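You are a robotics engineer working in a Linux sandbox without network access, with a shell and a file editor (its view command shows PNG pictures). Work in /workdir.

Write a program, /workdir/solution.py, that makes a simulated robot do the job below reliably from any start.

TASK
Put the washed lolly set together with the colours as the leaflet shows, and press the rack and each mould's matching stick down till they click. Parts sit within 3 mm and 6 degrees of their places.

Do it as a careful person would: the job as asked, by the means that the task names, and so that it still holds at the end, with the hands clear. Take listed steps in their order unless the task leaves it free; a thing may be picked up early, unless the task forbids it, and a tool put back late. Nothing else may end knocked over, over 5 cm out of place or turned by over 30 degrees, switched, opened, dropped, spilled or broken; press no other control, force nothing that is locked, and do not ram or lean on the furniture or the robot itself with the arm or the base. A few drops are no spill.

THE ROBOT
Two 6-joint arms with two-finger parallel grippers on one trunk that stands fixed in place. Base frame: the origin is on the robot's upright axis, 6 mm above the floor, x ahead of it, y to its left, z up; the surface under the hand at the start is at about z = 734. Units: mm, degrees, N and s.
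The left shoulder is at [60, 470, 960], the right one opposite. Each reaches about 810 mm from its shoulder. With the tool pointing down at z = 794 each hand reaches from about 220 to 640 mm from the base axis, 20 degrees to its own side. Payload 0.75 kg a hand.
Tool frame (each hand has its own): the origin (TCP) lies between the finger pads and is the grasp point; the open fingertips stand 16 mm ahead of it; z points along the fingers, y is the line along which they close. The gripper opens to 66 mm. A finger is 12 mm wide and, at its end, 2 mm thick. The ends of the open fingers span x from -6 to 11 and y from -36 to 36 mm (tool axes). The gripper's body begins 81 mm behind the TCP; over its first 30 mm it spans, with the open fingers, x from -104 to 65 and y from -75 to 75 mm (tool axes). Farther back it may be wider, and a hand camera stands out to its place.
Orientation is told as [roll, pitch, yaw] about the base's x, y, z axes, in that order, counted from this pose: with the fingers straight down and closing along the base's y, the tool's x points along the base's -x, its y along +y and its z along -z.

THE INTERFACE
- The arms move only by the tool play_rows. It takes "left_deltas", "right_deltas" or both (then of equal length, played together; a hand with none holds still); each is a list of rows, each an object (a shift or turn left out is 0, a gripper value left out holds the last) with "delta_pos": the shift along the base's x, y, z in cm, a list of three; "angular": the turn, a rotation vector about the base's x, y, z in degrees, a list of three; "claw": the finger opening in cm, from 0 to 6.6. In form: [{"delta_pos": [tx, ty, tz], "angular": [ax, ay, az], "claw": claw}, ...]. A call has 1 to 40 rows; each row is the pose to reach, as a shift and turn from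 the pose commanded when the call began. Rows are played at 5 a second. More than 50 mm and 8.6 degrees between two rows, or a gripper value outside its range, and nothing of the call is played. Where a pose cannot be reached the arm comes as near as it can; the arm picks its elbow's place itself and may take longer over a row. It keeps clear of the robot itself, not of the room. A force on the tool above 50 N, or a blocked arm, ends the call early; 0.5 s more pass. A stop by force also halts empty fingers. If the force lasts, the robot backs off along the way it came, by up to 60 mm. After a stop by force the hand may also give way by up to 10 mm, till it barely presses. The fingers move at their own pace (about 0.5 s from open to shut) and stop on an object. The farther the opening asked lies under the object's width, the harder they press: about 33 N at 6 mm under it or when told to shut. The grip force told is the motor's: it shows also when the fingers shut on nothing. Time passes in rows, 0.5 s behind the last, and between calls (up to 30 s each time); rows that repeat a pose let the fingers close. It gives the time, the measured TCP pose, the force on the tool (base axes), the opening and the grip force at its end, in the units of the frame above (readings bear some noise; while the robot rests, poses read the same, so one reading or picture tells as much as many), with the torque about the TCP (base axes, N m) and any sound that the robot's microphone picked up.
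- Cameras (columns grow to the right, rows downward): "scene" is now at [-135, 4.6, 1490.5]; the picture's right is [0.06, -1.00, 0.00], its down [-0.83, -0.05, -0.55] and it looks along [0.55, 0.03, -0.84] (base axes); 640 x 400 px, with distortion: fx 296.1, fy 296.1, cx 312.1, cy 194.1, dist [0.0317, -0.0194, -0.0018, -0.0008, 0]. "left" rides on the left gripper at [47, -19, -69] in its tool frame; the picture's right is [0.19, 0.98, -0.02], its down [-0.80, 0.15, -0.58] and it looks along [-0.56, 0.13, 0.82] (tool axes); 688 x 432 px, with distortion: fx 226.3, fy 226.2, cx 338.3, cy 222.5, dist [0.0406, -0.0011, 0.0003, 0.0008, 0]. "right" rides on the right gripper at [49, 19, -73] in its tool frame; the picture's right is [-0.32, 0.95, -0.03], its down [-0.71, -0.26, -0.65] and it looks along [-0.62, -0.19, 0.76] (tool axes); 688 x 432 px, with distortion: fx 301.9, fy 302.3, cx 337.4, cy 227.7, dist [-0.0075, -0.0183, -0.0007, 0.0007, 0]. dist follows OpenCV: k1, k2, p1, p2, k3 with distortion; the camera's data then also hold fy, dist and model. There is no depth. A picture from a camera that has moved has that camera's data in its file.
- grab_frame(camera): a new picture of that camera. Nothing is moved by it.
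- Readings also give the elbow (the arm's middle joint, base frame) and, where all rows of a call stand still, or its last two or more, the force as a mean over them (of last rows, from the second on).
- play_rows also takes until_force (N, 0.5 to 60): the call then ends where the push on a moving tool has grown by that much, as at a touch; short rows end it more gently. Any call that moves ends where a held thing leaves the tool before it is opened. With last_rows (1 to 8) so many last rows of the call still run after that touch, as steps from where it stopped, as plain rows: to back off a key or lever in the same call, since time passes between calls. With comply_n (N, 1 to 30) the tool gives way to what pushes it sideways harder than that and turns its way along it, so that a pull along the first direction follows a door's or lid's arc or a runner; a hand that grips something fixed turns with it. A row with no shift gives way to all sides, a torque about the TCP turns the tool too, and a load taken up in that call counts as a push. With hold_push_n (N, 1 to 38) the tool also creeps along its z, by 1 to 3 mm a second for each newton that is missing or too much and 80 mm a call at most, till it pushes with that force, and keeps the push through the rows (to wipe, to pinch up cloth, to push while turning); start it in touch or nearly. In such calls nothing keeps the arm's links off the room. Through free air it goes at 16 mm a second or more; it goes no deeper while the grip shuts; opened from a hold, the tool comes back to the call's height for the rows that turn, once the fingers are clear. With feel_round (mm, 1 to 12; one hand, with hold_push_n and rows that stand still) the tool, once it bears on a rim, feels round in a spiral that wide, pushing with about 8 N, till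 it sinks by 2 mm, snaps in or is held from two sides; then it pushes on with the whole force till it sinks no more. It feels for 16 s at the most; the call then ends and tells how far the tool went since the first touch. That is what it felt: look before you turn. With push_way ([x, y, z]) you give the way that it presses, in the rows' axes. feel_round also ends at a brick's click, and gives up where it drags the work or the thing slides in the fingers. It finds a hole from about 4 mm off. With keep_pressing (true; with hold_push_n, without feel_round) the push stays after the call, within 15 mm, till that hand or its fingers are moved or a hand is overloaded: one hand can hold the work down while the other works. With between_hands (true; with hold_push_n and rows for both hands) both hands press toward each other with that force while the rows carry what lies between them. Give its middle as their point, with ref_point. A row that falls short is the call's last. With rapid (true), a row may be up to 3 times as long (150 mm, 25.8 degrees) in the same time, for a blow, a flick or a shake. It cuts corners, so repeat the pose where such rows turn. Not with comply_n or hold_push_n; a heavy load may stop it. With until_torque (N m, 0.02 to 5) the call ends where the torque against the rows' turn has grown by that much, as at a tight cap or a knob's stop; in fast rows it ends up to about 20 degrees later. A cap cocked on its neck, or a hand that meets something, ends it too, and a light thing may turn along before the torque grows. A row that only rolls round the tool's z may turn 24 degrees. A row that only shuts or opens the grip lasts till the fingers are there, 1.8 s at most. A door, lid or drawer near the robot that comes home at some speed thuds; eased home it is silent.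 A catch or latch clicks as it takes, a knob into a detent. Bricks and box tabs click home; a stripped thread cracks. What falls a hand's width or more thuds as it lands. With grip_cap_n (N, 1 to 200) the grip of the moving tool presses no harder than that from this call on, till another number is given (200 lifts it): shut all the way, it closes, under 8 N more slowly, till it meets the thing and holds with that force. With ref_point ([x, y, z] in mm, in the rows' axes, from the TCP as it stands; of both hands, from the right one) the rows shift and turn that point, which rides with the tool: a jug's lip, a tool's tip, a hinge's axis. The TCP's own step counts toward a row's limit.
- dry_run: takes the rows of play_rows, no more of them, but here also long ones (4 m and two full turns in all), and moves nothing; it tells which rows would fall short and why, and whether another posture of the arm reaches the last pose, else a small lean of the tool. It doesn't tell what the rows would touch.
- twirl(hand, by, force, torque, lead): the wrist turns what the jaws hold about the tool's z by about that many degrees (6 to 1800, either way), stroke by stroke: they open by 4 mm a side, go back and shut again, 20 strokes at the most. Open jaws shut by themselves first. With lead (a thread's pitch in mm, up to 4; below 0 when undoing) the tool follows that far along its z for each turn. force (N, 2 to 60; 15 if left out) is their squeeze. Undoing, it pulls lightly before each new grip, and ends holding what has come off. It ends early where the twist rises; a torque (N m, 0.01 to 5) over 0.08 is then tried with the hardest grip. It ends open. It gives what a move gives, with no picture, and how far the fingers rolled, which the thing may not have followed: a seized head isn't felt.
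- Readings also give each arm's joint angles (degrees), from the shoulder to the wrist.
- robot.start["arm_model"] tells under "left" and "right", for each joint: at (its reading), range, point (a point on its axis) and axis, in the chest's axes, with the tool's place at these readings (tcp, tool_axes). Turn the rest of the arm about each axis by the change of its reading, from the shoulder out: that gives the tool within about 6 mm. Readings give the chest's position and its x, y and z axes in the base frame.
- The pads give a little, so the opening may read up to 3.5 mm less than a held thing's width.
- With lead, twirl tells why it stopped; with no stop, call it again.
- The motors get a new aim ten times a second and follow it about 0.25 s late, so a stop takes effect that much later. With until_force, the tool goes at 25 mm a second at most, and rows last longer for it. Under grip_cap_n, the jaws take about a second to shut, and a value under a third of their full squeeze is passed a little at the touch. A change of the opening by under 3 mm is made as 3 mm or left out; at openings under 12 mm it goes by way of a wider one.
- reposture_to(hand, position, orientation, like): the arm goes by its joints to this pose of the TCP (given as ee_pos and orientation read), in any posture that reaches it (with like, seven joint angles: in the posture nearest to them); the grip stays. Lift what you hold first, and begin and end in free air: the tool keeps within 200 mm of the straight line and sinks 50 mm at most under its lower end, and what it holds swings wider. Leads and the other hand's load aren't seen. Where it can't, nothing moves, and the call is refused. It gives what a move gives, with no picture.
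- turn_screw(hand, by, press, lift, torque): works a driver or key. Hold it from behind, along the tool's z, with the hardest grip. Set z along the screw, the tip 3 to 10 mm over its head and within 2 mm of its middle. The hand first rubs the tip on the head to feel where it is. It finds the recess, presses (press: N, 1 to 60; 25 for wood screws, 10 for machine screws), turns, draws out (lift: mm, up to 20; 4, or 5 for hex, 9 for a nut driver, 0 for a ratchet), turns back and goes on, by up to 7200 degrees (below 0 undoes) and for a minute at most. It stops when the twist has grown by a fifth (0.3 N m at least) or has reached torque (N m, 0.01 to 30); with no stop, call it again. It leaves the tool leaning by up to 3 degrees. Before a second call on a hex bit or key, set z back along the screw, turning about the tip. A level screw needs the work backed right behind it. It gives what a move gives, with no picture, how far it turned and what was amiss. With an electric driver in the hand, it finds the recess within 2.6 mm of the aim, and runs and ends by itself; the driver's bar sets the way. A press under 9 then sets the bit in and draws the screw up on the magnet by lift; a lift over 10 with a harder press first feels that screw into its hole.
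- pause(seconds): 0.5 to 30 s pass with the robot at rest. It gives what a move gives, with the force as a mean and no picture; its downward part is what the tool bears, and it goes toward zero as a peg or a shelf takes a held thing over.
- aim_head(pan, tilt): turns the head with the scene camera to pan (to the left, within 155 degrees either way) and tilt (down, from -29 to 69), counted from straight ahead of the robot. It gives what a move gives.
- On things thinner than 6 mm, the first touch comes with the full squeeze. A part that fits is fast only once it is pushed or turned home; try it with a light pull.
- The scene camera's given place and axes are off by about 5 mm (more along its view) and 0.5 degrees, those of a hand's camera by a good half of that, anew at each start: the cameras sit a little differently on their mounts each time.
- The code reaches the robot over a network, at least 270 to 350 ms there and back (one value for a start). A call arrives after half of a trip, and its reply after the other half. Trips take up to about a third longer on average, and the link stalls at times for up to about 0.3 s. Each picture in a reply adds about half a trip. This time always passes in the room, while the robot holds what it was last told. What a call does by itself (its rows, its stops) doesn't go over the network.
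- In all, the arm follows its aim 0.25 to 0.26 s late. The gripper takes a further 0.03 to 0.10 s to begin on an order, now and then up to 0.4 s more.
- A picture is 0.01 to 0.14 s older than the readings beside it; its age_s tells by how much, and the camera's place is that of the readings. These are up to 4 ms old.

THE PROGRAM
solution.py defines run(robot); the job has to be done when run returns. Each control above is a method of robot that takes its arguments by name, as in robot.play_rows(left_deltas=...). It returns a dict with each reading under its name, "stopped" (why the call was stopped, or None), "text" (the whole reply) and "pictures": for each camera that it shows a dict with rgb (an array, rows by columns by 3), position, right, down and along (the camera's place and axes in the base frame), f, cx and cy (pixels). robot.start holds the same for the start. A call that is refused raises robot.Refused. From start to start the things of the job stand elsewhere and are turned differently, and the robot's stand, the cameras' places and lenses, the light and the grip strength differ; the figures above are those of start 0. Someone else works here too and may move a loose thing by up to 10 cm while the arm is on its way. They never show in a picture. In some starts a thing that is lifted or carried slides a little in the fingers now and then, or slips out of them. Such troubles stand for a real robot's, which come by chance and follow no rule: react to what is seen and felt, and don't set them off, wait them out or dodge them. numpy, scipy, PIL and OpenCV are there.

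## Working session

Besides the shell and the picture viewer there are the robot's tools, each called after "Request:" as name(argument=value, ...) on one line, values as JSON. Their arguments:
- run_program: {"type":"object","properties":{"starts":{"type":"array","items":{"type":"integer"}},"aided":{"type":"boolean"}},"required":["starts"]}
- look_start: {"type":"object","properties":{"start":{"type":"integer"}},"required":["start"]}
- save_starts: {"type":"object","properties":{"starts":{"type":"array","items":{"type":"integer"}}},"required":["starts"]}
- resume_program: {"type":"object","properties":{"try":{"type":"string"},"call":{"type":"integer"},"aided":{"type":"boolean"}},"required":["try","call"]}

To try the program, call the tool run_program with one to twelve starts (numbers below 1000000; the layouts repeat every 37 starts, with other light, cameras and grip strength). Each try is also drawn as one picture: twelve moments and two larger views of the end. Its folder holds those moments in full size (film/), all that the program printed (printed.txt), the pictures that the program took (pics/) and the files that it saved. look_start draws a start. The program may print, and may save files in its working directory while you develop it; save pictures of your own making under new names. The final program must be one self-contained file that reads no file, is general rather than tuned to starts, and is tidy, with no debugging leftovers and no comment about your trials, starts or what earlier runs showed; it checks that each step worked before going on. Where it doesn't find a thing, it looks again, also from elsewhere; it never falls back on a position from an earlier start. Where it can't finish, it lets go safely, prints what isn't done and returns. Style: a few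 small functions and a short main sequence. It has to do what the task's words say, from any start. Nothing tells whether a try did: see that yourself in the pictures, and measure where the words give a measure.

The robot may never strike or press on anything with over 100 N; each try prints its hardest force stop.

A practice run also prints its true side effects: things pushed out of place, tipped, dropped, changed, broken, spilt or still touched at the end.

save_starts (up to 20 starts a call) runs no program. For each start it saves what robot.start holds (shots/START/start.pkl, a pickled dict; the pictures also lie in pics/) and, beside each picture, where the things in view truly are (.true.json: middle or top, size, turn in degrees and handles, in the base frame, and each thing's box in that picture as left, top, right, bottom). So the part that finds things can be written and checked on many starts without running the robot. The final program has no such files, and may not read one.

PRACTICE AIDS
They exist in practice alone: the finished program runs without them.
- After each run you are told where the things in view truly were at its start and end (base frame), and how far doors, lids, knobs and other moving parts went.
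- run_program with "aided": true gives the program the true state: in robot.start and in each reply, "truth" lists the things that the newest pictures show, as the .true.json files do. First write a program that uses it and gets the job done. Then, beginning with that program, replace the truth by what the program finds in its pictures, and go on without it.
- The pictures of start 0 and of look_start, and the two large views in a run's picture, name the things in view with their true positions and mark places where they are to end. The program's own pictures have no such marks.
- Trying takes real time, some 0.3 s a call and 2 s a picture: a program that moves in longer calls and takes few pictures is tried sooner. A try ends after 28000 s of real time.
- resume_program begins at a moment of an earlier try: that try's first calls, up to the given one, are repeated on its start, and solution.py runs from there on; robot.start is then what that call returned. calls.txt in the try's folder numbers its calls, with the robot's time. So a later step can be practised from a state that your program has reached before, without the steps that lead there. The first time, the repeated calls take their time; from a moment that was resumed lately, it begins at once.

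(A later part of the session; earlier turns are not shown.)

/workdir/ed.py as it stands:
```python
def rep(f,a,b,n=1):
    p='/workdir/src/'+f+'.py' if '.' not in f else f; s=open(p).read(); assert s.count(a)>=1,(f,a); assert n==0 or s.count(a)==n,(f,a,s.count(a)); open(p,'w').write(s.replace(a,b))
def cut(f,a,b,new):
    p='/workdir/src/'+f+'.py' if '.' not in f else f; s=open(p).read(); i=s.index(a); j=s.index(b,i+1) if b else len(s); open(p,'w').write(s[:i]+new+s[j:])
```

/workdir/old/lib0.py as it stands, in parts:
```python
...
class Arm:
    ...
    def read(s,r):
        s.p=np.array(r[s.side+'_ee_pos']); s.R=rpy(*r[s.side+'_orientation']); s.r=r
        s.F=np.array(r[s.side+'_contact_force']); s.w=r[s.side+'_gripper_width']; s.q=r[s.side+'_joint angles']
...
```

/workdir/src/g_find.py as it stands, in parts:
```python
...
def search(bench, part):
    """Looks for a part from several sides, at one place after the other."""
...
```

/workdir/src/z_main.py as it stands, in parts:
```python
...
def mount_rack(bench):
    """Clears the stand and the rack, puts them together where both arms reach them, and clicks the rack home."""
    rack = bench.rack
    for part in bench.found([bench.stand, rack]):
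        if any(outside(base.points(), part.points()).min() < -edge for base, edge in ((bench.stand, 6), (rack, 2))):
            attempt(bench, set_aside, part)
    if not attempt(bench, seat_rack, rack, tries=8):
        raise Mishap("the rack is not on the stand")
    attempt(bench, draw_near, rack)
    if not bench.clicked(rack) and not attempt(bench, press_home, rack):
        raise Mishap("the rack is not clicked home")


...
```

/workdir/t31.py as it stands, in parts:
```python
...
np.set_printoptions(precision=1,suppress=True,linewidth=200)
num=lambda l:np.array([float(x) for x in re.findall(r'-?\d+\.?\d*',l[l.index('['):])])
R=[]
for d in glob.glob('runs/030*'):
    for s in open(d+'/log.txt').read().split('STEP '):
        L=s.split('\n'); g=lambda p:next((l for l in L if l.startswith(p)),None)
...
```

View /workdir/runs/031_start23/film.png

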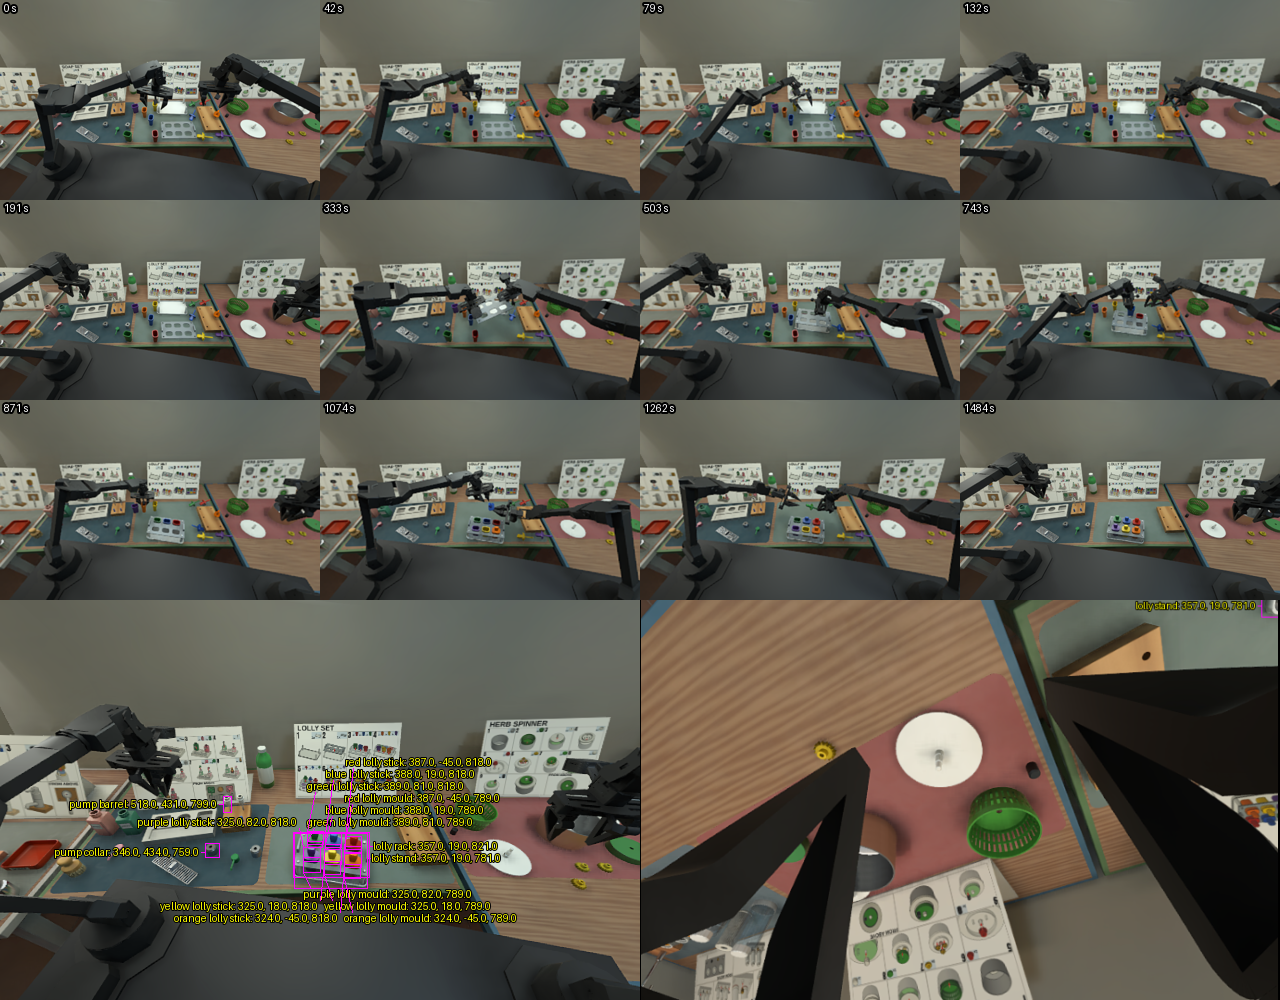

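```bash
cd /workdir && cat > ps.py <<'EOF'
# python ps.py RUN : one line per stick push (force:height/lateral)
import sys,glob,re,numpy as np
for d in sorted(glob.glob('runs/'+sys.argv[1].replace('_','_start')),key=lambda d:int(d.split('start')[1])):
    print('==',d[5:]); seq=[]; arm='?'
    for l in open(d+'/log.txt'):
        if l.startswith('  shut'): arm=l.split()[1][0]
        if 'heard' in l: seq.append(re.search(r"heard: ([^']*)",l).group(1).upper())
        if 'passed its limit' in l and l.startswith('   ['): seq.append('STOP')
        if l.startswith('   push'):
            v=[float(x) for x in re.findall(r'-?\d+\.?\d*',l)]; seq.append(f'{v[0]:.0f}:{v[3]:.0f}/{np.hypot(v[1],v[2]):.1f}')
        if l.startswith(('  pressed','  press_home')):
            if len(seq)>12: seq=seq[:9]+['..']+seq[-3:]
            print(arm if 'pressed' in l else 'H'+l.split()[1][:4],'OK' if 'True' in l else 'NO',' '.join(seq)); seq=[]
EOF
python ps.py '031_*'; grep -n "heard" runs/031_start9/log.txt | cut -c1-60,200-330
```

```text
== 031_start9
Hrack OK 0:0/0.8 0:-0/0.7 4:-1/0.7 8:-1/0.6 SNAP 12:-2/0.7
l OK 0:26/0.6 0:23/0.5 0:22/0.4 4:18/0.2 4:15/0.3 4:12/0.5 4:9/0.7 4:6/0.8 4:3/0.7 SNAP 4:0/0.7
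l NO 0:26/1.2 4:23/1.5 4:22/1.4 8:22/1.5 12:15/1.7 12:5/4.6 12:3/1.7 12:3/1.3 16:2/1.3 .. 32:-0/2.1 36:-0/2.3 STOP
Hblue NO 0:6/0.3 0:2/0.6 0:2/0.8 4:2/1.2 8:2/1.2 12:2/1.2 16:2/1.3 20:2/1.3 24:2/1.3 28:2/1.5 32:2/1.6
r OK 0:28/2.4 4:27/2.2 4:25/2.1 4:22/2.1 4:14/1.1 4:7/1.6 4:3/2.0 SNAP 4:1/2.0
l NO 0:24/1.4 0:21/1.8 0:21/1.5 4:20/1.3 4:20/1.3 8:17/1.8 8:14/2.7 8:4/4.8 8:2/3.1 .. 28:0/4.2 32:0/4.2 STOP
r NO 0:5/1.9 0:2/2.6 0:2/2.7 4:2/3.4 8:2/2.3 12:2/2.3 16:2/2.4 20:2/2.5 24:2/2.5 .. 36:-5/3.1 40:-5/3.2 44:-5/3.3
l OK SNAP 0:27/1.1 0:25/1.8 4:22/1.3 4:21/1.2 8:15/0.9 8:9/1.1 8:4/1.0 SNAP 8:0/0.8
l OK 0:30/1.1 0:29/0.9 4:22/0.7 4:18/0.7 4:14/0.6 4:11/0.5 4:8/0.8 4:6/0.4 4:2/0.1 SNAP 4:1/0.4
l NO 0:24/0.5 0:19/0.6 0:19/0.6 4:19/0.6 8:12/1.5 8:2/4.0 8:0/2.0 8:0/2.0 12:-0/2.0 .. 32:-3/4.0 36:-3/4.0 STOP
Horan NO 0:6/1.0 0:3/1.5 0:3/2.7 4:3/3.2 8:2/3.2 12:2/3.0 16:3/1.8 20:3/1.8 24:3/1.6 28:3/1.6 32:3/1.7
r NO 0:27/0.5 0:24/0.6 0:22/0.1 0:22/0.0 4:20/0.4 8:14/0.8 8:4/3.7 8:2/1.4 8:2/1.1 .. 32:-1/1.5 36:-1/1.6 STOP
Horan NO 0:5/0.3 0:3/1.0 0:3/1.6 4:3/1.9 8:3/1.9 12:3/2.0 16:3/2.0 20:3/2.1 24:3/2.1 28:3/2.0 32:3/1.1 36:3/1.0
r OK 0:27/0.9 0:23/0.4 0:22/1.6 4:21/1.4 8:16/0.7 8:9/0.6 8:3/0.8 SNAP 8:0/0.3
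== 031_start14
Hrack OK 0:2/1.4 0:-0/0.9 0:-0/0.9 4:-0/0.9 SNAP 8:-1/1.1
r OK 0:30/0.9 4:25/0.6 4:24/0.7 8:20/0.7 8:17/1.0 8:14/1.2 8:11/1.3 8:8/1.0 8:5/1.1 8:4/1.1 SNAP 12:1/0.9
l OK 0:31/0.2 0:30/0.3 4:24/0.5 4:24/0.2 8:19/0.4 8:15/0.0 8:11/0.1 8:8/0.2 8:4/0.3 SNAP 8:0/0.4
l NO 0:27/1.2 4:24/1.6 4:24/1.6 8:23/1.7 12:23/1.6 16:16/0.9 16:5/4.7 16:4/2.2 20:3/0.9 .. 32:3/1.0 36:3/1.1 STOP
Hblue NO 0:9/1.5 0:5/0.4 0:3/0.7 0:3/1.0 4:3/1.2 8:3/1.2 12:3/1.1 16:3/1.1 20:3/1.0 24:3/1.1 28:3/1.1 32:3/1.4
r OK 0:31/0.4 4:26/0.2 4:24/0.5 4:24/0.6 8:21/0.4 8:18/0.1 8:15/0.2 8:11/0.6 8:8/0.9 .. 12:3/1.1 SNAP 16:1/1.1
r NO 0:32/0.4 4:26/0.6 4:23/0.7 4:22/0.8 8:22/0.8 12:22/0.8 16:5/5.8 16:4/3.1 16:3/2.5 .. 28:2/1.4 32:2/1.4 36:2/1.3
Hyell NO 0:7/1.7 4:3/1.7 4:3/1.8 8:3/1.9 12:2/2.0 16:2/2.1 20:2/2.1 24:2/2.1 28:2/2.1 32:2/2.2 36:2/2.2 40:2/2.6
r OK 0:26/0.2 0:23/0.4 0:20/0.6 0:17/0.7 0:17/0.7 4:14/0.9 4:12/0.9 4:12/0.9 8:12/0.9 .. 16:5/2.1 SNAP 16:1/2.2
l NO 0:26/0.2 0:23/0.3 0:23/0.6 4:23/0.2 8:22/0.6 12:22/0.7 16:4/6.0 16:3/4.2 20:3/3.4 .. 32:2/3.4 36:2/3.5 STOP
Hred NO 0:7/0.8 0:3/0.9 0:2/1.0 4:2/1.1 8:2/1.1 12:2/1.0 16:2/1.0 20:2/1.1 24:2/1.1 28:2/2.0 32:2/2.0 36:2/2.8
r NO 0:26/0.1 0:25/0.4 4:24/0.2 8:22/0.1 8:22/0.1 12:22/0.1 16:5/4.6 16:3/1.7 16:2/1.2 .. 24:2/0.9 28:2/0.8 32:2/0.7
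Hred NO 0:7/0.9 0:3/0.3 0:3/0.6 4:3/0.9 8:3/0.9 12:3/0.9 16:3/1.0 20:2/1.1 24:2/1.2 28:2/1.2 32:2/1.3
r OK 0:29/0.1 0:28/0.7 0:25/0.4 0:24/0.2 4:24/0.4 8:23/0.6 12:17/1.5 12:12/1.7 12:6/1.8 SNAP 12:1/1.6
l NO 0:26/0.2 0:24/0.1 0:23/0.1 4:23/0.4 8:22/0.9 12:22/1.1 16:13/4.5 16:4/7.4 16:3/5.7 .. 28:2/5.2 32:2/5.1 36:2/5.2
Horan NO 0:6/1.1 0:2/1.0 0:2/1.4 4:2/1.4 8:2/1.4 12:2/2.2 16:2/2.5 20:2/2.6 24:2/2.8 28:2/3.6 32:2/4.2
r OK 0:31/0.8 0:30/1.1 4:24/1.1 4:22/1.0 4:22/0.7 8:19/0.5 8:16/0.5 8:12/0.5 8:9/0.7 .. 8:2/0.8 SNAP 8:0/0.8
== 031_start16
Hrack OK 0:2/0.5 0:0/1.1 0:0/1.1 4:-0/1.1 SNAP 8:-1/0.9
r OK 0:29/0.9 0:26/0.6 0:24/0.9 0:23/0.7 4:16/0.4 4:7/1.1 SNAP 4:2/0.4
l OK 0:27/1.7 0:25/1.9 0:24/2.1 4:22/1.9 8:18/0.8 8:11/0.6 8:5/1.0 SNAP 8:1/0.7
l OK 0:29/1.7 0:27/1.7 0:26/1.8 0:24/2.0 0:22/1.7 0:20/1.8 0:15/1.7 0:12/2.2 0:9/0.5 .. 0:4/0.6 SNAP 4:1/0.3
l OK 0:28/0.2 0:25/0.7 0:24/0.8 4:22/0.9 4:20/0.9 4:6/3.3 SNAP 4:2/1.2
r OK 0:29/0.9 0:25/1.6 0:21/1.9 0:16/1.4 0:15/1.4 4:12/0.5 4:8/0.1 4:4/0.2 SNAP 4:1/0.3
l OK 0:25/1.0 0:24/1.3 4:21/0.9 4:21/0.6 8:16/0.5 8:14/0.9 8:10/1.0 8:4/1.1 SNAP 8:1/0.6
== 031_start17
Hrack OK 0:3/0.2 0:-0/0.3 0:-0/0.3 4:-0/0.3 8:-1/0.3 SNAP 12:-2/0.1
l OK 0:29/0.3 4:27/0.6 4:24/1.0 4:23/1.1 8:21/0.8 8:21/0.8 12:16/0.4 12:10/0.6 12:2/2.1 SNAP 12:0/1.7
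l OK 0:27/0.6 0:26/0.8 0:24/0.8 4:23/0.8 8:18/0.4 8:5/3.2 SNAP 8:1/0.2
l OK 0:29/0.7 0:28/1.0 4:24/0.1 4:21/0.6 4:20/0.6 8:16/0.7 8:12/0.4 8:8/0.5 8:4/0.4 SNAP 8:0/0.1
l NO 0:26/0.5 0:21/0.9 0:17/0.4 0:12/0.4 0:7/0.8 0:6/0.9 4:5/0.7 8:3/1.4 8:3/1.4 .. 36:-1/1.8 40:-1/1.8 STOP
Hyell NO 0:6/0.9 0:3/1.0 0:3/1.9 4:3/1.5 8:3/1.0 12:3/1.0 16:3/1.0 20:3/1.0 24:3/0.9 28:2/1.0 32:2/1.1
l OK 0:28/0.6 0:22/0.5 0:19/0.5 0:18/1.0 4:17/0.9 8:10/0.6 SNAP 8:1/2.8
l OK 0:25/0.6 0:20/0.7 0:14/0.7 0:9/0.7 0:7/0.9 0:4/0.5 0:4/0.6 4:2/0.2 4:2/0.3 SNAP 8:-0/0.4
l OK 0:27/0.2 0:24/0.4 0:23/0.5 4:21/0.6 8:16/0.5 8:11/0.1 8:6/0.1 SNAP 8:0/0.2
== 031_start18
Hrack OK 0:2/0.2 0:-0/1.0 0:-0/1.2 SNAP 4:-2/1.8
l OK 0:23/0.4 0:18/0.2 0:12/0.9 0:9/0.3 0:9/1.1 4:1/1.8 SNAP 4:-0/0.7
l OK 0:27/0.4 0:23/0.6 0:18/0.8 0:14/0.9 0:10/1.0 0:6/1.0 0:2/1.0 0:1/1.7 SNAP 4:0/2.2
l OK 0:26/0.9 0:20/0.3 0:16/0.4 0:11/0.3 0:8/0.5 0:4/0.4 0:1/1.2 SNAP 0:0/0.7
l OK 0:25/1.3 0:19/0.9 0:16/0.1 0:10/1.1 0:6/1.6 0:2/1.0 0:1/0.7 SNAP 4:-0/0.7
l OK 0:22/1.3 0:16/0.8 0:12/0.4 0:8/0.6 0:4/0.9 0:1/1.3 0:1/1.4 SNAP 4:-0/1.3
r OK 0:24/1.2 0:18/1.2 0:14/0.4 0:9/0.2 0:1/1.5 0:1/0.2 SNAP 4:-0/0.7
== 031_start20
Hrack OK 0:4/0.6 0:-0/0.7 0:-0/0.7 SNAP 4:-2/0.4
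r OK 0:26/0.2 0:22/0.4 0:19/0.5 0:17/0.4 0:15/0.5 0:13/0.5 0:11/0.6 0:8/0.5 0:6/0.7 .. 0:2/0.8 SNAP 0:0/0.8
l OK 0:27/1.7 0:25/2.3 0:23/2.3 0:22/2.4 4:16/1.1 4:11/1.6 4:7/1.5 4:3/1.3 SNAP 4:1/1.5
l OK 0:26/1.3 0:22/0.7 0:19/1.6 0:16/1.7 0:13/1.7 0:10/1.5 0:8/1.2 0:5/1.0 SNAP 0:1/1.2
l OK 0:29/1.0 0:25/0.7 0:22/0.4 0:20/0.2 0:18/0.3 0:16/0.3 4:10/2.4 4:4/2.7 SNAP 4:1/2.3
l OK 0:29/1.0 0:25/1.3 0:22/1.4 0:20/2.6 0:18/2.3 0:16/2.3 0:15/2.2 4:8/1.4 4:4/1.5 SNAP 4:0/1.4
l OK 0:27/0.3 0:25/0.5 0:22/0.3 0:21/0.4 4:14/0.2 4:8/0.5 4:3/1.1 SNAP 4:0/0.5
== 031_start23
Hrack OK 0:2/1.3 0:-0/1.0 0:-0/0.9 SNAP 4:-1/1.0
r OK 0:28/0.4 0:24/1.2 0:20/0.7 0:16/1.0 0:11/0.6 0:7/0.8 0:2/0.9 0:1/0.1 SNAP 4:0/0.3
l OK 0:26/0.8 0:22/0.2 0:19/0.8 0:16/1.2 0:11/0.4 0:6/0.8 0:2/0.9 SNAP 0:1/0.7
l OK 0:26/0.8 0:20/0.9 0:16/1.1 0:11/0.9 0:7/1.2 0:1/1.4 0:1/1.3 SNAP 4:0/0.9
l OK 0:27/0.9 0:22/0.7 0:17/0.7 0:12/0.9 0:8/0.8 0:3/0.8 SNAP 0:0/0.8
l OK 0:27/0.9 0:22/0.9 0:17/1.2 0:13/0.9 0:9/0.9 0:5/0.9 0:2/0.9 SNAP 0:0/0.7
l OK 0:27/1.4 0:23/0.9 0:17/1.3 0:12/0.9 0:7/0.9 0:2/0.7 SNAP 0:1/0.7
== 031_start24
Hrack OK 0:1/0.8 0:0/0.9 SNAP 4:-1/0.7
r OK 0:26/1.1 0:24/0.2 0:23/0.4 0:20/0.2 0:18/0.2 0:18/0.5 4:11/1.7 4:6/2.2 SNAP 4:1/2.4
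l OK 0:30/0.5 0:26/0.4 0:24/0.4 0:21/0.6 0:19/0.8 0:16/1.0 0:14/0.7 0:12/1.0 0:10/1.1 .. 0:3/1.1 SNAP 4:1/0.9
l OK 0:25/1.7 0:22/2.9 0:19/3.0 0:18/3.1 4:10/1.8 4:4/1.5 SNAP 4:0/2.5
l OK 0:28/0.9 0:25/0.4 0:23/0.4 0:20/0.7 0:17/0.5 0:16/0.6 0:14/0.6 0:12/0.8 4:5/1.7 SNAP 4:0/1.6
l OK 0:28/0.6 0:24/0.6 0:23/0.7 0:19/0.7 0:18/0.5 0:16/0.5 4:10/1.9 4:3/2.8 SNAP 4:0/2.1
l OK 0:26/0.9 0:23/2.8 0:20/2.7 0:18/2.4 0:15/2.8 0:13/2.9 0:10/2.6 0:6/2.5 0:4/3.4 0:2/2.8 SNAP 0:2/2.9
== 031_start25
Hrack OK 0:3/0.6 0:1/0.5 0:1/0.6 4:0/0.4 SNAP 8:-1/0.4
l OK 0:26/1.1 0:24/1.4 0:22/1.5 0:22/1.8 4:18/1.4 4:14/1.0 4:10/0.8 4:5/0.7 SNAP 4:1/0.9
l OK 0:29/1.2 4:24/0.5 4:20/0.5 4:16/0.4 4:12/0.4 4:10/0.5 4:7/0.2 4:4/0.5 SNAP 4:1/0.3
l OK 0:22/0.6 0:17/0.1 0:15/0.2 0:15/0.0 4:6/3.5 4:3/2.5 SNAP 4:1/2.0
l OK 0:29/0.4 0:25/0.6 0:22/0.9 0:18/1.0 0:14/0.8 0:11/1.0 0:7/1.4 0:3/1.4 SNAP 0:0/1.5
l OK 0:28/1.0 0:24/0.4 0:20/0.7 0:16/0.4 0:14/0.4 4:10/0.7 4:6/0.8 4:4/0.5 4:3/0.6 SNAP 8:0/0.3
l OK 0:29/0.4 4:20/2.5 4:12/2.7 4:5/2.2 4:2/1.5 SNAP 4:0/1.3
== 031_start28
Hrack OK 0:0/1.0 0:0/0.9 SNAP 4:-1/1.0
r NO 0:30/0.3 0:29/0.6 4:22/0.8 4:21/0.8 4:20/0.9 8:8/3.4 8:4/3.1 8:2/1.5 8:2/1.1 .. 36:-1/1.9 40:-1/2.0 STOP
Hpurp NO 0:6/0.3 0:3/0.4 0:3/1.4 4:2/1.7 8:2/1.7 12:3/1.5 16:2/1.5 20:2/1.3 24:2/1.1 28:2/0.9 32:2/0.6 36:2/0.4
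l OK 0:29/1.0 0:27/1.0 4:22/1.2 4:20/1.1 4:17/1.3 4:15/1.7 4:13/1.5 4:12/1.9 4:6/1.1 .. 4:2/1.4 SNAP 8:0/1.5
l OK 0:29/0.4 0:26/0.1 0:25/0.3 0:23/0.6 0:22/0.6 4:20/0.9 4:17/0.7 4:15/0.9 4:11/0.9 .. 4:3/0.8 SNAP 4:0/0.5
l NO 0:24/2.3 0:22/1.3 0:22/0.9 4:11/4.2 4:7/3.3 4:6/2.9 8:4/2.7 8:3/2.6 12:3/2.2 .. 32:-1/4.0 32:-1/4.0 36:-2/3.8
Hblue NO 0:9/0.3 0:5/0.1 0:2/0.5 0:2/0.8 4:2/0.8 8:2/0.9 12:2/0.9 16:2/0.9 20:2/1.0 24:2/1.0 28:2/1.1 32:2/1.1
r OK 0:27/0.5 0:24/0.6 0:19/0.6 0:15/1.2 0:10/0.4 0:6/0.3 0:2/0.4 0:1/0.3 SNAP 4:0/0.7
l OK 0:29/0.5 0:28/1.4 0:25/1.7 0:22/1.5 0:20/1.6 0:19/1.5 4:14/0.9 4:10/0.7 4:7/0.4 4:3/0.5 SNAP 4:0/0.4
l OK 0:30/0.4 0:26/0.7 0:23/0.8 0:22/0.8 4:17/0.8 4:12/0.9 4:6/0.8 SNAP 4:1/0.9
l OK 0:29/1.0 0:28/1.2 0:26/0.8 0:23/0.9 0:22/1.0 4:17/0.4 4:12/0.7 4:7/1.3 4:3/1.1 SNAP 4:-0/0.5
31:   [163 t356.4] None ['heard: snap']
133:   [353 t782.6] None ['heard: snap']
198:   [466 t996.2] None ['heard: snap']
247:   [545 t1148.5] None ['heard: pop']
249:   [546 t1150.0] stopped in row 2 (right hand): the forcstopped in row 2 (right hand): the force on the tool passed its limit at 50 N (the readings are from after the stop); the commanded
285:   [605 t1245.8] None ['heard: snap']
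314:   [658 t1372.1] None ['heard: snap']
340:   [700 t1453.7] None ['heard: snap']
451:   [872 t1785.1] None ['heard: snap']
```

```bash
cd /workdir && grep -n "def push_stick" -A28 runs/030_start9/solution.py 2>/dev/null | head -60; ls runs/030_start9 | grep -v pkl; cat e2.py | head -120
```

```text
1626:def push_stick(bench, arm, stick):
1627-    """Pushes a stick in until it clicks. Once in, it is let go in any case, since its mould would come up with it."""
1628-    seat, clicks = line_up(bench, arm, 62 * bench.scale, (2, 2, 3, 1.5, 1.5, 2)), arm.clicks
1629-    arm.slide(shift(z=29) @ seat @ inv(arm.hold), 8)
1630-    arm.settle(shift(z=28) @ seat, (1.2, 1.2, 3, 1.5, 1.5, 1.5), arm.hold)
1631-    with suppress(Mishap):
1632-        arm.slide(shift(z=12) @ seat @ inv(arm.hold), 5, touching=True)
1633-        print('  in', untwist(inv(seat) @ stick.pose), arm.force)  # dev
1634-        arm.settle(shift(z=11) @ seat, (.8, .8, 2, 1.5, 1.5, 1.5), arm.hold, bear=35)
1635-        arm.slide(shift(z=1) @ seat @ inv(arm.hold), 3, touching=True)
1636-        print('  down', untwist(inv(seat) @ stick.pose), arm.force)  # dev
1637-        if stick.to_press and arm.clicks <= clicks:
1638-            arm.press(PRESSES)
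1639-    stick.to_press &= arm.clicks <= clicks
1640-    print('  pressed', not stick.to_press, untwist(inv(seat) @ stick.pose), arm.force)  # dev
1641-    let_go(arm)
1642-    if stick.to_press:
1643-        stick.match = 0
1644-        press_home(bench, stick)
1645-
1646-
1647-def in_place(bench, part):
1648-    """Whether a mould or stick sits where it belongs, and has clicked if it has to."""
1649-    locate(bench, part.base, part)
1650-    miss = part.miss()
1651-    near = norm(miss[:2]) < 3 and abs(miss[2]) < 3 and norm(miss[3:]) < 6
1652-    if norm(miss[:3]) < 20: print('SEATED', part.name, miss, REC.n, REC.t)  # dev
1653-    part.placed = near and not part.to_press and not bench.holder(part)
1654-    return part.placed
calls.txt
film
film.png
log.txt
pics
printed.txt
solution.py
from ed import *
rep('a_geometry','from collections import Counter\n','from collections import Counter, namedtuple\n')
cut('c_vision','# hue, its spread','def sample','''# a hue, how far whole parts and single pixels stray from it, and the saturations that begin to count and count fully
Colour = namedtuple("Colour", "hue spread window pale vivid")
COLOURS = {"red": Colour(1, 14, 14, .3, .6), "orange": Colour(23, 11, 11, .4, .7),
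           "yellow": Colour(46, 13, 13, .35, .65), "green": Colour(121, 17, 35, .25, .45),
           "blue": Colour(220, 16, 16, .3, .55), "purple": Colour(272, 26, 26, .2, .4)}


def hue_gap(hue, colour):
    """Difference from a colour's hue, in its spreads."""
    return ((hue - colour.hue + 180) % 360 - 180) / colour.spread


''')
rep('c_vision','off = np.square(hue_gap(h, colour))','off = np.square(hue_gap(h, colour) * (colour.spread / colour.window))')
rep('c_vision','''        pale, vivid = colour[2:]
        return np.clip((sample(self.tint(colour), pixels) / 100 - pale) / (vivid - pale), 0, 1)''','''        return np.clip((sample(self.tint(colour), pixels) / 100 - colour.pale) / (colour.vivid - colour.pale), 0, 1)''')
rep('c_vision','.7 * colour[2]','.7 * colour.pale')
rep('c_vision','colour[0] + colour[1] * float','colour.hue + colour.spread * float')
rep('c_vision','(s > colour[2])','(s > colour.pale)')
rep('g_find','(hue, *colour[1:])','colour._replace(hue=hue)')
rep('g_find','colour[0]','colour.hue',0)
rep('f_bench','"""A piece of the set; `colour` is a tuple like those in COLOURS, and `match` tells how surely it was seen."""','"""A piece of the set; `match` tells how surely it was seen at its pose."""')
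rep('dev.py',"'Loft','Kind')","'Loft','Kind','Colour')")
rep('off.py',"    d=_load(run,name); b=d.get('bench')\n","""    d=_load(run,name); b=d.get('bench')
    def up(c): return c if not c or len(c)==5 else min(COLOURS.values(),key=lambda k:abs(k.pale-c[2])+abs(k.vivid-c[3]))._replace(hue=c[0])
    if 'colour' in d: d['colour']=up(d['colour'])
    for p in b.parts if b else []: p.colour=up(p.colour); p.__dict__.setdefault('clicks_before',0)
""")
# arm: no trail, closed-loop press
rep('e_arm','''        self.aim = tool_pose(self.side, self.joints - (0, 1.05, .3, 0, 0, 0))
        self.trail, self.falling = np.zeros(6), np.zeros(6, bool)
''','''        self.aim, self.falling = tool_pose(self.side, self.joints - (0, 1.05, .3, 0, 0, 0)), np.zeros(6, bool)
''')
cut('e_arm','            if reply["stopped"]:\n','                raise Mishap(f"the {self.name} arm stopped','''            for arm in (self, self.other) if reply["stopped"] else ():
                arm.note(reply)
                arm.restart()
            if reply["stopped"] or "out of reach" in reply["text"]:
''')
cut('e_arm','    def follow(','    def swing','''    def reckon(self, lag):
        """Takes the joints' aim to be off by this lag, so that further moves make up for it."""
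        self.aim = tool_pose(self.side, joint_angles(self.side, self.aim) + lag)

    def follow(self, path, touching=False):
        """Moves through these joint angles, aiming beyond them by each joint's slack."""
        if np.isnan(path).any():
            raise Mishap(f"the {self.name} arm is too short")
        aims, last = [], self.joints
        for joints in path:
            going = np.abs(joints - last) > .03
            self.falling, last = np.where(going, joints < last, self.falling), np.where(going, joints, last)
            aims.append(joints - self.falling * self.slack(joints))
        self.play(tool_pose(self.side, aims + aims[-1:]))
        if not touching:
            if apart(self.pose, self.pose_for(path[-1]))[0] > 9: print('  LAG', self.name, self.pose[:3, 3] - self.pose_for(path[-1])[:3, 3], len(path), self.force, REC.n)  # dev
            held_up = apart(self.pose, self.pose_for(path[-1]))[0] > 20 or self.force[2] > 13
            self.reckon((self.joints - path[-1]) / (2 if held_up else 1))
            if held_up:
                raise Mishap(f"the {self.name} arm is held up")

''')
rep('e_arm',', point=np.eye(4), bear=13):',', point=np.eye(4)):')
rep('e_arm','        trail = self.trail.copy()\n','        lag = np.zeros(6)\n')
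rep('e_arm','''joints + self.trail - trail), self.pose)[0] > 14:
                self.trail = trail
''','''joints + lag), self.pose)[0] > 14:
                self.reckon(-lag)
''')
rep('e_arm','self.follow([joints + .85 * step], bear=bear)','self.follow([joints + .85 * step])\n            lag += self.joints - joints - .85 * step')
cut('e_arm','    def press(','    def grip','''    def press(self, goal):
        """Pushes straight down to a pose, harder and harder where it sticks, until a click; then eases off."""
        self.falling, force, clicks = self.joints_for(goal) < self.joints_for(shift(z=10) @ goal), 0, self.clicks
        slack = self.falling * self.slack(self.joints)
        while self.clicks <= clicks and force < 46 and norm(self.force) < 43:
            height = (self.pose - goal)[2, 3]
            aim = self.joints_for(shift(z=max(height - 5, -2)) @ goal) - slack
            lever = (tool_pose(self.side, self.joints + NUDGES[1:]) - self.read)[:, 2, 3] / np.radians(.01)
            self.play([tool_pose(self.side, aim - lever * force / self.STIFFNESS)] * 2)
            print('   push', force, (self.pose - goal)[:3, 3], self.force.round())  # dev
            force += 4 * ((self.pose - goal)[2, 3] > height - 1.5)
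        self.play([tool_pose(self.side, self.joints - slack)])

''')
rep('e_arm','its joints trail their aim by the friction\'s play','its joints trail their aim by their friction\'s slack')
# clicks
rep('f_bench','self.placed, self.to_press = False, bool(kind.crown)\n','self.placed, self.to_press, self.clicks_before = False, bool(kind.crown), 0\n')
rep('f_bench','''    def holder(''','''    def clicked(self, part):
        """Whether a part has clicked, if it has to; a click since its turn began is its own."""
        part.to_press &= self.clicks() <= part.clicks_before
        return not part.to_press

    def holder(''')
rep('i_build','PRESSES = range(4, 41, 4)\n','')
rep('i_build','    touch, clicks = poses[index], arm.clicks\n    arm.claw = 40\n','    touch, arm.claw = poses[index], 40\n')
cut('i_build','    arm.slide(shift(z=-max(part.miss()','        raise Mishap(f"the {part.name} hasn','''    arm.settle(shift(z=7) @ part.pose @ touch, (1.5, 1.5, 3, 3, 3, 3))
    arm.press(shift(z=-part.miss()[2]) @ part.pose @ touch)
    back_off(arm)
    print('  press_home', part.name, bench.clicked(part))  # dev
    if not bench.clicked(part):
''')
cut('i_build','    seat, clicks = line_up','        stick.match = 0','''    seat = line_up(bench, arm, 62 * bench.scale, (2, 2, 3, 1.5, 1.5, 2))
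    arm.slide(shift(z=33) @ seat @ inv(arm.hold), 8)
    arm.settle(shift(z=32) @ seat, (1, 1, 3, 1.5, 1.5, 1.5), arm.hold)
    with suppress(Mishap):
        arm.press(seat @ inv(arm.hold))
    print('  pressed', bench.clicked(stick), untwist(inv(seat) @ stick.pose), arm.force)  # dev
    let_go(arm)
    if not bench.clicked(stick):
''')
rep('i_build','near and not part.to_press and not','bench.clicked(part) and near and not')
rep('z_main','''    rack.to_press = bench.clicks() < 1
    if rack.to_press and not''','''    if not bench.clicked(rack) and not''')
rep('z_main','            attempt(bench, put_in, waiting.pop(0))','            waiting[0].clicks_before = bench.clicks()\n            attempt(bench, put_in, waiting.pop(0))')
# dragging
rep('g_find','high, 7):','high, 12):')
```

```bash
cd /workdir && cat > ps2.py <<'EOF'
import sys,glob,re,numpy as np
for r in sys.argv[1:]:
  for d in sorted(glob.glob('runs/'+r.replace('_','_start'))):
    print('==',d[5:]); L=open(d+'/log.txt').read().split('\n'); sq=lambda l:re.sub(r' +',' ',l).replace('[ ','[').replace(' ]',']')
    for i,l in enumerate(L):
        if l.startswith('  pressed'):
            j=i-1
            while not L[j].startswith('  see'): j-=1
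            k=j
            while not L[k].startswith((' meet',' pick')): k-=1
            s=j
            while not L[s].startswith('  shut'): s-=1
            m=i
            while m<len(L)-1 and not L[m].startswith('SEATED'): m+=1
            P=[[float(x) for x in re.findall(r'-?\d+\.?\d*',x)] for x in L[j:i] if x.startswith('   push')]
            st=[p for p in P if p[3]>18][-1:]
            print('OK' if 'True' in l else 'NO',L[s].split()[1][0],L[k].split()[2 if 'meet' in L[k] else 5],sq(L[j])[5:],'|',st and st[0][:4],st and st[0][4:],'|',sq(L[m][L[m].find('['):L[m].find(']')+1]))
EOF
python ps2.py 031_9 031_14 031_17 031_28
```

```text
== 031_start9
OK l 1137 green stick 2 0.92 [-0.9 0. -1.4 0. -0.4 0.3] 340 | [4.0, 0.1, 0.2, 18.4] [2.0, -2.0, 8.0] | [-0.5 0.7 0.1 0.1 -0.1 0.2]
NO l 11 blue stick 2 0.93 [-1. -0. 0.5 0.5 0.1 -1.1] 383 | [8.0, 1.4, -0.4, 21.5] [5.0, -7.0, 12.0] | [4. 1.1 3.7 0.6 -9.9 1.1]
OK r 1138 blue stick 2 0.88 [0.8 -0.4 -0.5 -0.4 -0. 0.7] 452 | [4.0, 2.0, 0.5, 21.6] [2.0, 2.0, 6.0] | [0.4 -0.9 1.2 0. -0.2 -0.5]
NO l 1134 red stick 2 0.9 [-1.2 0.4 -0.4 0.2 0.6 0.6] 493 | [4.0, -0.2, 1.3, 19.6] [4.0, -3.0, 10.0] | [1.4 0.6 0.7 2.3 -2.8 -0.6]
NO r 9 red stick 2 0.49 [-0.1 -0.2 0.6 -0.3 0.7 0.9] 570 | [0.0, 0.2, -0.6, 18.3] [2.0, 3.0, 3.0] | [1.8 -1. 0. -0.3 -0.1 -0.1]
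OK l 1137 purple stick 2 0.74 [1.2 0.2 0.4 0.1 -0.3 0.2] 646 | [4.0, 0.8, -0.9, 21.1] [1.0, -4.0, 7.0] | [-0.2 0.7 1. 0.1 -0.1 -0.]
OK l 1136 yellow stick 2 0.92 [-0.4 -0.3 -0.5 -1.2 -0.9 2.] 684 | [4.0, 0.3, 0.6, 21.9] [-6.0, 9.0, 3.0] | [-0.4 0.2 1.5 0.4 0.3 -0.6]
NO l 7 orange stick 2 0.89 [1.1 -0.2 -3. -0.5 0.7 0.6] 729 | [4.0, 0.6, 0.1, 18.8] [1.0, -3.0, 9.0] | [-4.3 -1.5 3.3 -0.6 10.2 -0.2]
NO r 1137 orange stick 2 0.87 [-0. -0.1 0.5 -0.5 -1.2 0.5] 794 | [4.0, 0.3, -0.2, 20.2] [0.0, 0.0, 10.0] | [2.8 -0.2 3.5 0.3 -9.1 -1.3]
OK r 10 orange stick 2 0.9 [-0.4 0.5 0.2 0.6 1. -0.1] 860 | [4.0, 0.7, 1.2, 20.8] [-1.0, 0.0, 9.0] | [-0.2 -0.2 1. -0.2 -0. -0.2]
== 031_start14
OK r 1152 purple stick 2 0.74 [-0. -0.2 0.1 0. 0.8 0.4] 356 | [8.0, 0.6, -0.3, 20.0] [3.0, 4.0, 12.0] | [-0.5 -0.5 1.1 -0.3 -0.4 -0.2]
OK l 11 green stick 2 0.85 [0.1 -0.2 0.2 0.1 0.4 -0.3] 399 | [8.0, 0.2, -0.3, 19.1] [-4.0, 4.0, 11.0] | [-0.2 -0.3 0.1 0.4 -0.3 0.1]
NO l 12 blue stick 2 0.9 [-0.9 -0.4 0.5 -0.9 -0.8 0.8] 445 | [12.0, 0.8, -1.4, 23.2] [8.0, -9.0, 17.0] | [1.5 1. 4.5 -0.4 -10. -0.9]
OK r 1152 blue stick 2 0.76 [-0.3 -0. -0.7 0.5 1. 1.] 511 | [8.0, 0.4, 0.2, 20.8] [4.0, 6.0, 12.0] | [-1.2 -0.1 1.2 -0.1 -0.4 -0.7]
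NO r 1152 yellow stick 2 0.91 [-0.1 0.2 -0.7 0.9 -0.1 0.4] 558 | [12.0, 0.6, -0.5, 22.3] [-0.0, -1.0, 21.0] | [3.3 -0.1 3.7 0.2 -10.7 -1.8]
OK r 10 yellow stick 2 0.86 [-0. 0. -0.4 0. 1.9 0.2] 627 | [0.0, -0.1, -0.6, 20.2] [2.0, 3.0, 3.0] | [-1.4 -0.9 1.3 -0.1 0.3 -0.]
NO l 1148 red stick 2 0.9 [-0.3 -0.1 0.1 0.3 0.4 0.5] 671 | [12.0, -0.7, 0.0, 21.9] [6.0, -7.0, 18.0] | [4.5 1. 3.6 2.2 -11.5 0.]
NO r 10 red stick 2 0.88 [-0.2 -0.3 -0.1 -0.2 1. 0.8] 735 | [12.0, -0.0, -0.1, 21.8] [4.0, 4.0, 20.0] | [-1.4 0.2 3.9 -0.3 9.3 -1.9]
OK r 1152 red stick 2 0.89 [-0.4 -0.1 -0.4 -0.8 0.3 1.4] 803 | [8.0, -0.1, -0.6, 22.7] [5.0, 6.0, 17.0] | [1.6 -0.5 0.4 0.1 -0.2 -0.1]
NO l 1149 orange stick 2 0.93 [-0.3 -0.1 -0.6 -0.4 -0.2 1.1] 846 | [12.0, -0.6, 0.9, 21.7] [9.0, -14.0, 19.0] | [5.2 1. 3.3 3.2 -12.4 -0.6]
OK r 10 orange stick 2 0.93 [-0.8 -0.1 0.2 -0.1 0.8 0.2] 911 | [8.0, -0.4, 0.3, 18.8] [3.0, 4.0, 15.0] | [0.4 1.1 0.6 -0. -0.5 0.2]
== 031_start17
OK l 1149 green stick 2 0.8 [-0.3 0.1 0.2 0.4 -0.1 0.] 302 | [8.0, 0.6, -0.6, 21.1] [3.0, -1.0, 13.0] | [1.5 0.8 0.5 0.2 -0.5 -0.1]
OK l 1149 blue stick 2 0.9 [-0.7 0.1 0.1 -0.2 0.3 -0.8] 346 | [8.0, 0.4, 0.1, 18.1] [6.0, -6.0, 10.0] | [0.4 0.7 0.5 0.6 0.1 -0.1]
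OK l 1150 red stick 2 0.96 [0.3 0.1 -0.2 -0.4 -0.7 -0.3] 383 | [4.0, -0.1, -0.6, 20.4] [-1.0, 3.0, 9.0] | [0.1 0.2 0.7 0.2 -0.1 0.3]
NO l 1149 yellow stick 2 0.95 [-0.4 -0.6 -1.5 -1.4 -0.7 0.5] 442 | [0.0, -0.5, 0.7, 20.8] [1.0, -0.0, 3.0] | [4. -0.7 3.8 -1. 9. -4.9]
OK l 9 yellow stick 2 0.93 [-0.9 -0.1 -0.4 0.5 0.2 0.4] 508 | [0.0, 0.2, -1.0, 18.2] [4.0, -4.0, 10.0] | [-1.7 -1.2 1.1 -0.3 1. 0.]
OK l 1149 orange stick 2 0.94 [-0.7 0.2 -0.5 -0.1 -0.1 0.1] 545 | [0.0, -0.7, 0.1, 19.7] [1.0, -4.0, 3.0] | [-0.3 0.6 0.5 -0.1 0.5 0.1]
OK l 1149 purple stick 2 0.77 [-0.7 0.1 -0.5 0.1 -0.2 0.1] 585 | [4.0, -0.1, -0.6, 21.3] [2.0, -2.0, 14.0] | [-0.3 0.2 0.1 -0.2 -0. 0.1]
== 031_start28
NO r 1141 purple stick 2 0.8 [0. 0.3 -0.2 -0.1 -0.1 -1.] 314 | [4.0, 0.7, -0.5, 20.2] [1.0, 1.0, 11.0] | [3.2 -1.5 3.1 -0.3 -10. -0.5]
OK l 9 purple stick 2 0.93 [-0.1 -0.2 0.5 -0.3 0.4 -0.4] 385 | [4.0, -0.7, -0.8, 19.8] [2.0, -3.0, 9.0] | [-1.1 0.7 0.2 -0.1 0.2 0.]
OK l 11 yellow stick 2 0.96 [-0.4 0.2 -0.8 1.1 0.7 1.] 435 | [4.0, -0.9, 0.1, 19.5] [3.0, -4.0, 7.0] | [-0.2 0.3 0.5 -0.1 0.1 0.2]
NO l 1144 blue stick 2 0.9 [0.5 -0.1 -0.9 -0.2 0.4 -0.1] 481 | [0.0, -0.9, 0.3, 22.0] [2.0, -3.0, 7.0] | [-2. -0.9 3.2 1.9 8.8 1.8]
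OK r 9 blue stick 2 0.76 [-0.1 -0.2 0.2 -0.4 -0.2 0.1] 552 | [0.0, 0.4, 0.5, 19.2] [0.0, 1.0, 3.0] | [-0.5 -0.8 0.1 0.3 -0.3 0.1]
OK l 1141 orange stick 2 0.83 [-0.1 -0.1 -0.8 -0.2 0.2 0.8] 590 | [0.0, -0.1, -1.5, 19.1] [4.0, -4.0, 7.0] | [0.1 -0. 0.2 0.1 -0.4 -0.4]
OK l 1141 green stick 2 0.91 [0.5 0.1 0. -0.1 -0.3 -0.4] 636 | [0.0, -0.4, -0.7, 21.9] [2.0, -3.0, 7.0] | [0.4 -0.9 0.7 -0.1 0.2 -0.]
OK l 11 red stick 2 0.95 [-0.2 -0. -0.6 0.5 0.8 0.8] 677 | [0.0, -0.5, -0.9, 22.3] [-1.0, 1.0, 6.0] | [0.2 -0.1 -0.1 -0.2 0.1 -0.7]
```

```bash
cd /workdir && for r in 030_start9 030_start14; do echo == $r; grep -E "^  (in |down |pressed|press_home)|SEATED .* stick" runs/$r/log.txt | sed 's/  */ /g' | cut -c1-90 | awk '/ in /{f=1} f' | head -42; done; for d in runs/029_* runs/030_*; do echo -n "$(basename $d):$(grep -c 'pressed True' $d/log.txt)/$(grep -c 'pressed False' $d/log.txt) "; done; echo; grep -h "press_home .* stick" runs/02[5-9]_*/log.txt runs/030_*/log.txt | awk '{print $4}' | sort | uniq -c
```

```text
== 030_start9
 in [-0.7 -0.5 15.3 -0.1 0.2 -0.1] [ 0.7 -3.7 5.5]
 down [ 1.1 -0.3 0.7 -0.1 -0.3 -0. ] [ 6.1 -6. 6.9]
 pressed True [ 1.1 -0.3 0.7 -0.1 -0.3 -0. ] [ 6.1 -6. 6.9]
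SEATED green stick [ 0.9 -0.5 1. -0.2 -0.3 -0.3] 362 800.8
 in [-0.2 0.2 13.8 -0.1 0.1 -0. ] [ 0.2 -0.7 4.1]
 down [-0.6 -0.3 4.6 -0.1 0. 0. ] [-0.2 0.5 6.6]
 pressed True [0.6 0. 0.8 0.1 0.1 0.1] [-3.8 4.2 7.9]
SEATED blue stick [0.7 0.4 1. 0.1 0.2 0.2] 405 909.3
 in [ 0.4 -0.5 12.6 -0.1 0.1 -0.1] [ 1. -1.9 3.8]
 down [ 1.3 0.1 8.2 -0. -0.6 0.4] [ 3.9 -6.8 11.1]
 pressed True [-1.2 -1. -0.3 -0.3 0. 0.2] [-1.6 2.8 8.6]
SEATED red stick [-1.7 -1.2 0.1 -0.2 0.2 0.2] 451 1028.3
 in [ 1. 1.1 15.2 0. -0. -0. ] [ 2. -4.1 8.2]
 down [-0.8 0.4 1.8 0.1 0.2 -0.1] [ 3.1 -4.6 6.7]
 pressed True [-0.8 0.4 1.8 0.1 0.2 -0.1] [ 3.1 -4.6 6.7]
SEATED purple stick [-0.8 -0.2 1.2 -0. 0.1 0.1] 486 1120.8
 in [ 1.5 1.2 18.1 0.2 -0.7 -0.3] [ 3.7 -7.8 8.7]
 down [ 0.8 0.2 8. -0.2 -0.4 0.2] [ 10. -19.3 -1.4]
 pressed False [-1.7 -1.7 4.5 -0.4 -0.2 0.5] [-0.3 0.1 -4.4]
 press_home yellow stick False
SEATED yellow stick [-0.6 -2. 0.6 0.2 0. -1.4] 565 1283.1
 in [ 0.8 0.9 10.2 0. -0. -0. ] [2. 3.1 3.9]
 down [ 0.4 -1.1 3.6 -0.1 -0.2 -0.1] [2.8 2.9 3.1]
 pressed False [-3.3 0.9 -3.9 0.1 0.6 0. ] [ -6.2 -10.1 -1.7]
SEATED yellow stick [-2.4 1.2 0.7 -0.4 0. -0.9] 638 1432.9
 in [ 0.5 0.2 11.2 0.1 0.1 -0.2] [1.1 1.7 3.4]
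 down [-0.3 -0.8 0.9 -0. 0.2 -0.1] [1. 0.3 4.5]
 pressed False [-3.8 1.1 -4.3 0.1 0.5 0.6] [-6.7 -9.7 0.8]
 press_home yellow stick False
SEATED yellow stick [-2.5 1.2 0.2 -0.1 0.6 -1.6] 703 1557.2
 in [-0. 1. 13.3 0.1 0.3 0.2] [1.3 2.1 3.6]
 down [ 0.6 -0.6 2.5 -0.2 -0.3 -0.2] [0.5 1. 2.3]
 pressed False [-2.9 1.3 -4. 0.3 0.3 -0. ] [-4.8 -7.5 0.6]
 press_home yellow stick False
 in [ 1.3 0.5 15.7 -0. -0.4 0.2] [ 2.9 -4.4 5.7]
 down [-0.8 0.3 2.6 -0.1 0.1 0.2] [ 0. -0.6 9. ]
 pressed True [-1.4 0. -0.1 -0.1 0.4 0. ] [-3.5 4.9 6.7]
SEATED orange stick [-1.9 -0.4 0. -0.2 0.3 -0.3] 804 1737.5
SEATED yellow stick [-0.9 1.2 0.2 0.1 -0. -1.2] 811 1756.8
 in [-0.2 -1. 12.7 -0. -0.2 0. ] [ 2.3 -3.1 3.6]
 down [-0.4 -0.6 1.2 -0. -0.2 -0.2] [ 1.4 -2.9 3.4]
 pressed False [ 2.4 1.2 -2.5 0.4 -0.4 -0. ] [-8.5 13.3 3.9]
== 030_start14
 in [ 2.5 -0.8 23.5 -0.1 -0.6 -0.2] [-1.7 -3.5 10.8]
 pressed False [ 3.4 -1.2 21.7 -0.2 -0.9 -0.4] [ 3.8 6. 11.4]
 press_home purple stick True
SEATED purple stick [ 1.2 0.2 4.2 0.5 -4. 1.3] 439 987.2
SEATED purple stick [ 0.7 -0.5 -0.3 -1.5 -0.9 0.6] 453 1012.4
 in [-1.3 -0.9 21.7 -0.3 0.2 0.1] [ 1.7 -1.3 16.1]
 down [-0.1 -0.2 3.5 -0. -0.3 0.1] [ 4.3 -5.5 12.5]
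 pressed True [ 1. 0.5 -0.5 0.2 -0.3 0.2] [ 1.5 -2.4 13.6]
SEATED green stick [ 0.9 0.7 0. 0.2 -0.2 0.1] 492 1091.2
 in [-1.6 -0.9 22.9 -0.4 0.7 0. ] [ 2.8 -3.4 14.4]
 pressed False [-2.1 -1.2 20.4 -0.2 0.9 0.2] [ 2.2 -4.9 15.9]
 in [ 2. 1.1 18.9 0. -0.4 -0.3] [ 10.6 -13.7 -0.5]
 pressed False [ 1.6 1.3 16.3 -0.2 -0.3 -0.2] [-1.8 2.9 9.9]
 press_home red stick True
SEATED red stick [ 1.7 -0.8 3.3 0.5 0.4 -1. ] 600 1317.7
 in [-0.6 -2.2 11.3 -0. 0.1 0.1] [ 3.4 -4.1 3.3]
 down [-2.8 -1.6 3.8 -0.3 0.3 -0.1] [ 2.1 -2.5 3.6]
 pressed True [-1.8 -1.5 -0.5 -0.2 -0.3 -0. ] [-3. 5.3 8. ]
SEATED blue stick [-1.3 -0.8 0.2 -0.2 -0.3 -0.1] 654 1422.6
 in [-0.4 -0.3 12.6 0. 0. -0.1] [1.3 3.6 4.2]
 down [-1.4 1.1 10.2 0.1 0.4 0.1] [-0.4 -0.9 10.5]
 pressed True [-1.2 1.1 0.8 0.3 0.5 0.2] [-2.2 -2.2 6. ]
SEATED yellow stick [-1.1 0.9 1.4 0.2 0.5 0.3] 699 1507.3
SEATED red stick [ 0.7 0.4 -0. -0.1 1.3 -1.7] 829 1764.4
SEATED orange stick [ 0.3 -1.7 -5.6 10.2 -4.6 1.8] 1032 2169.4
SEATED orange stick [ -2. -1.9 -14.5 11.5 3.9 2.2] 1048 2200.3
SEATED orange stick [ 0.9 -1.2 -10.2 6.2 -1.3 1.2] 1060 2236.3
029_start1:6/0 029_start13:9/1 029_start22:6/0 029_start26:6/0 029_start31:5/8 029_start34:6/0 029_start35:6/0 029_start5:6/0 029_start6:6/0 029_start7:6/0 030_start10:6/0 030_start11:6/0 030_start12:6/0 030_start13:6/0 030_start14:3/3 030_start15:5/1 030_start26:6/0 030_start31:4/2 030_start8:6/0 030_start9:5/11 
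      9 False
      5 True
```

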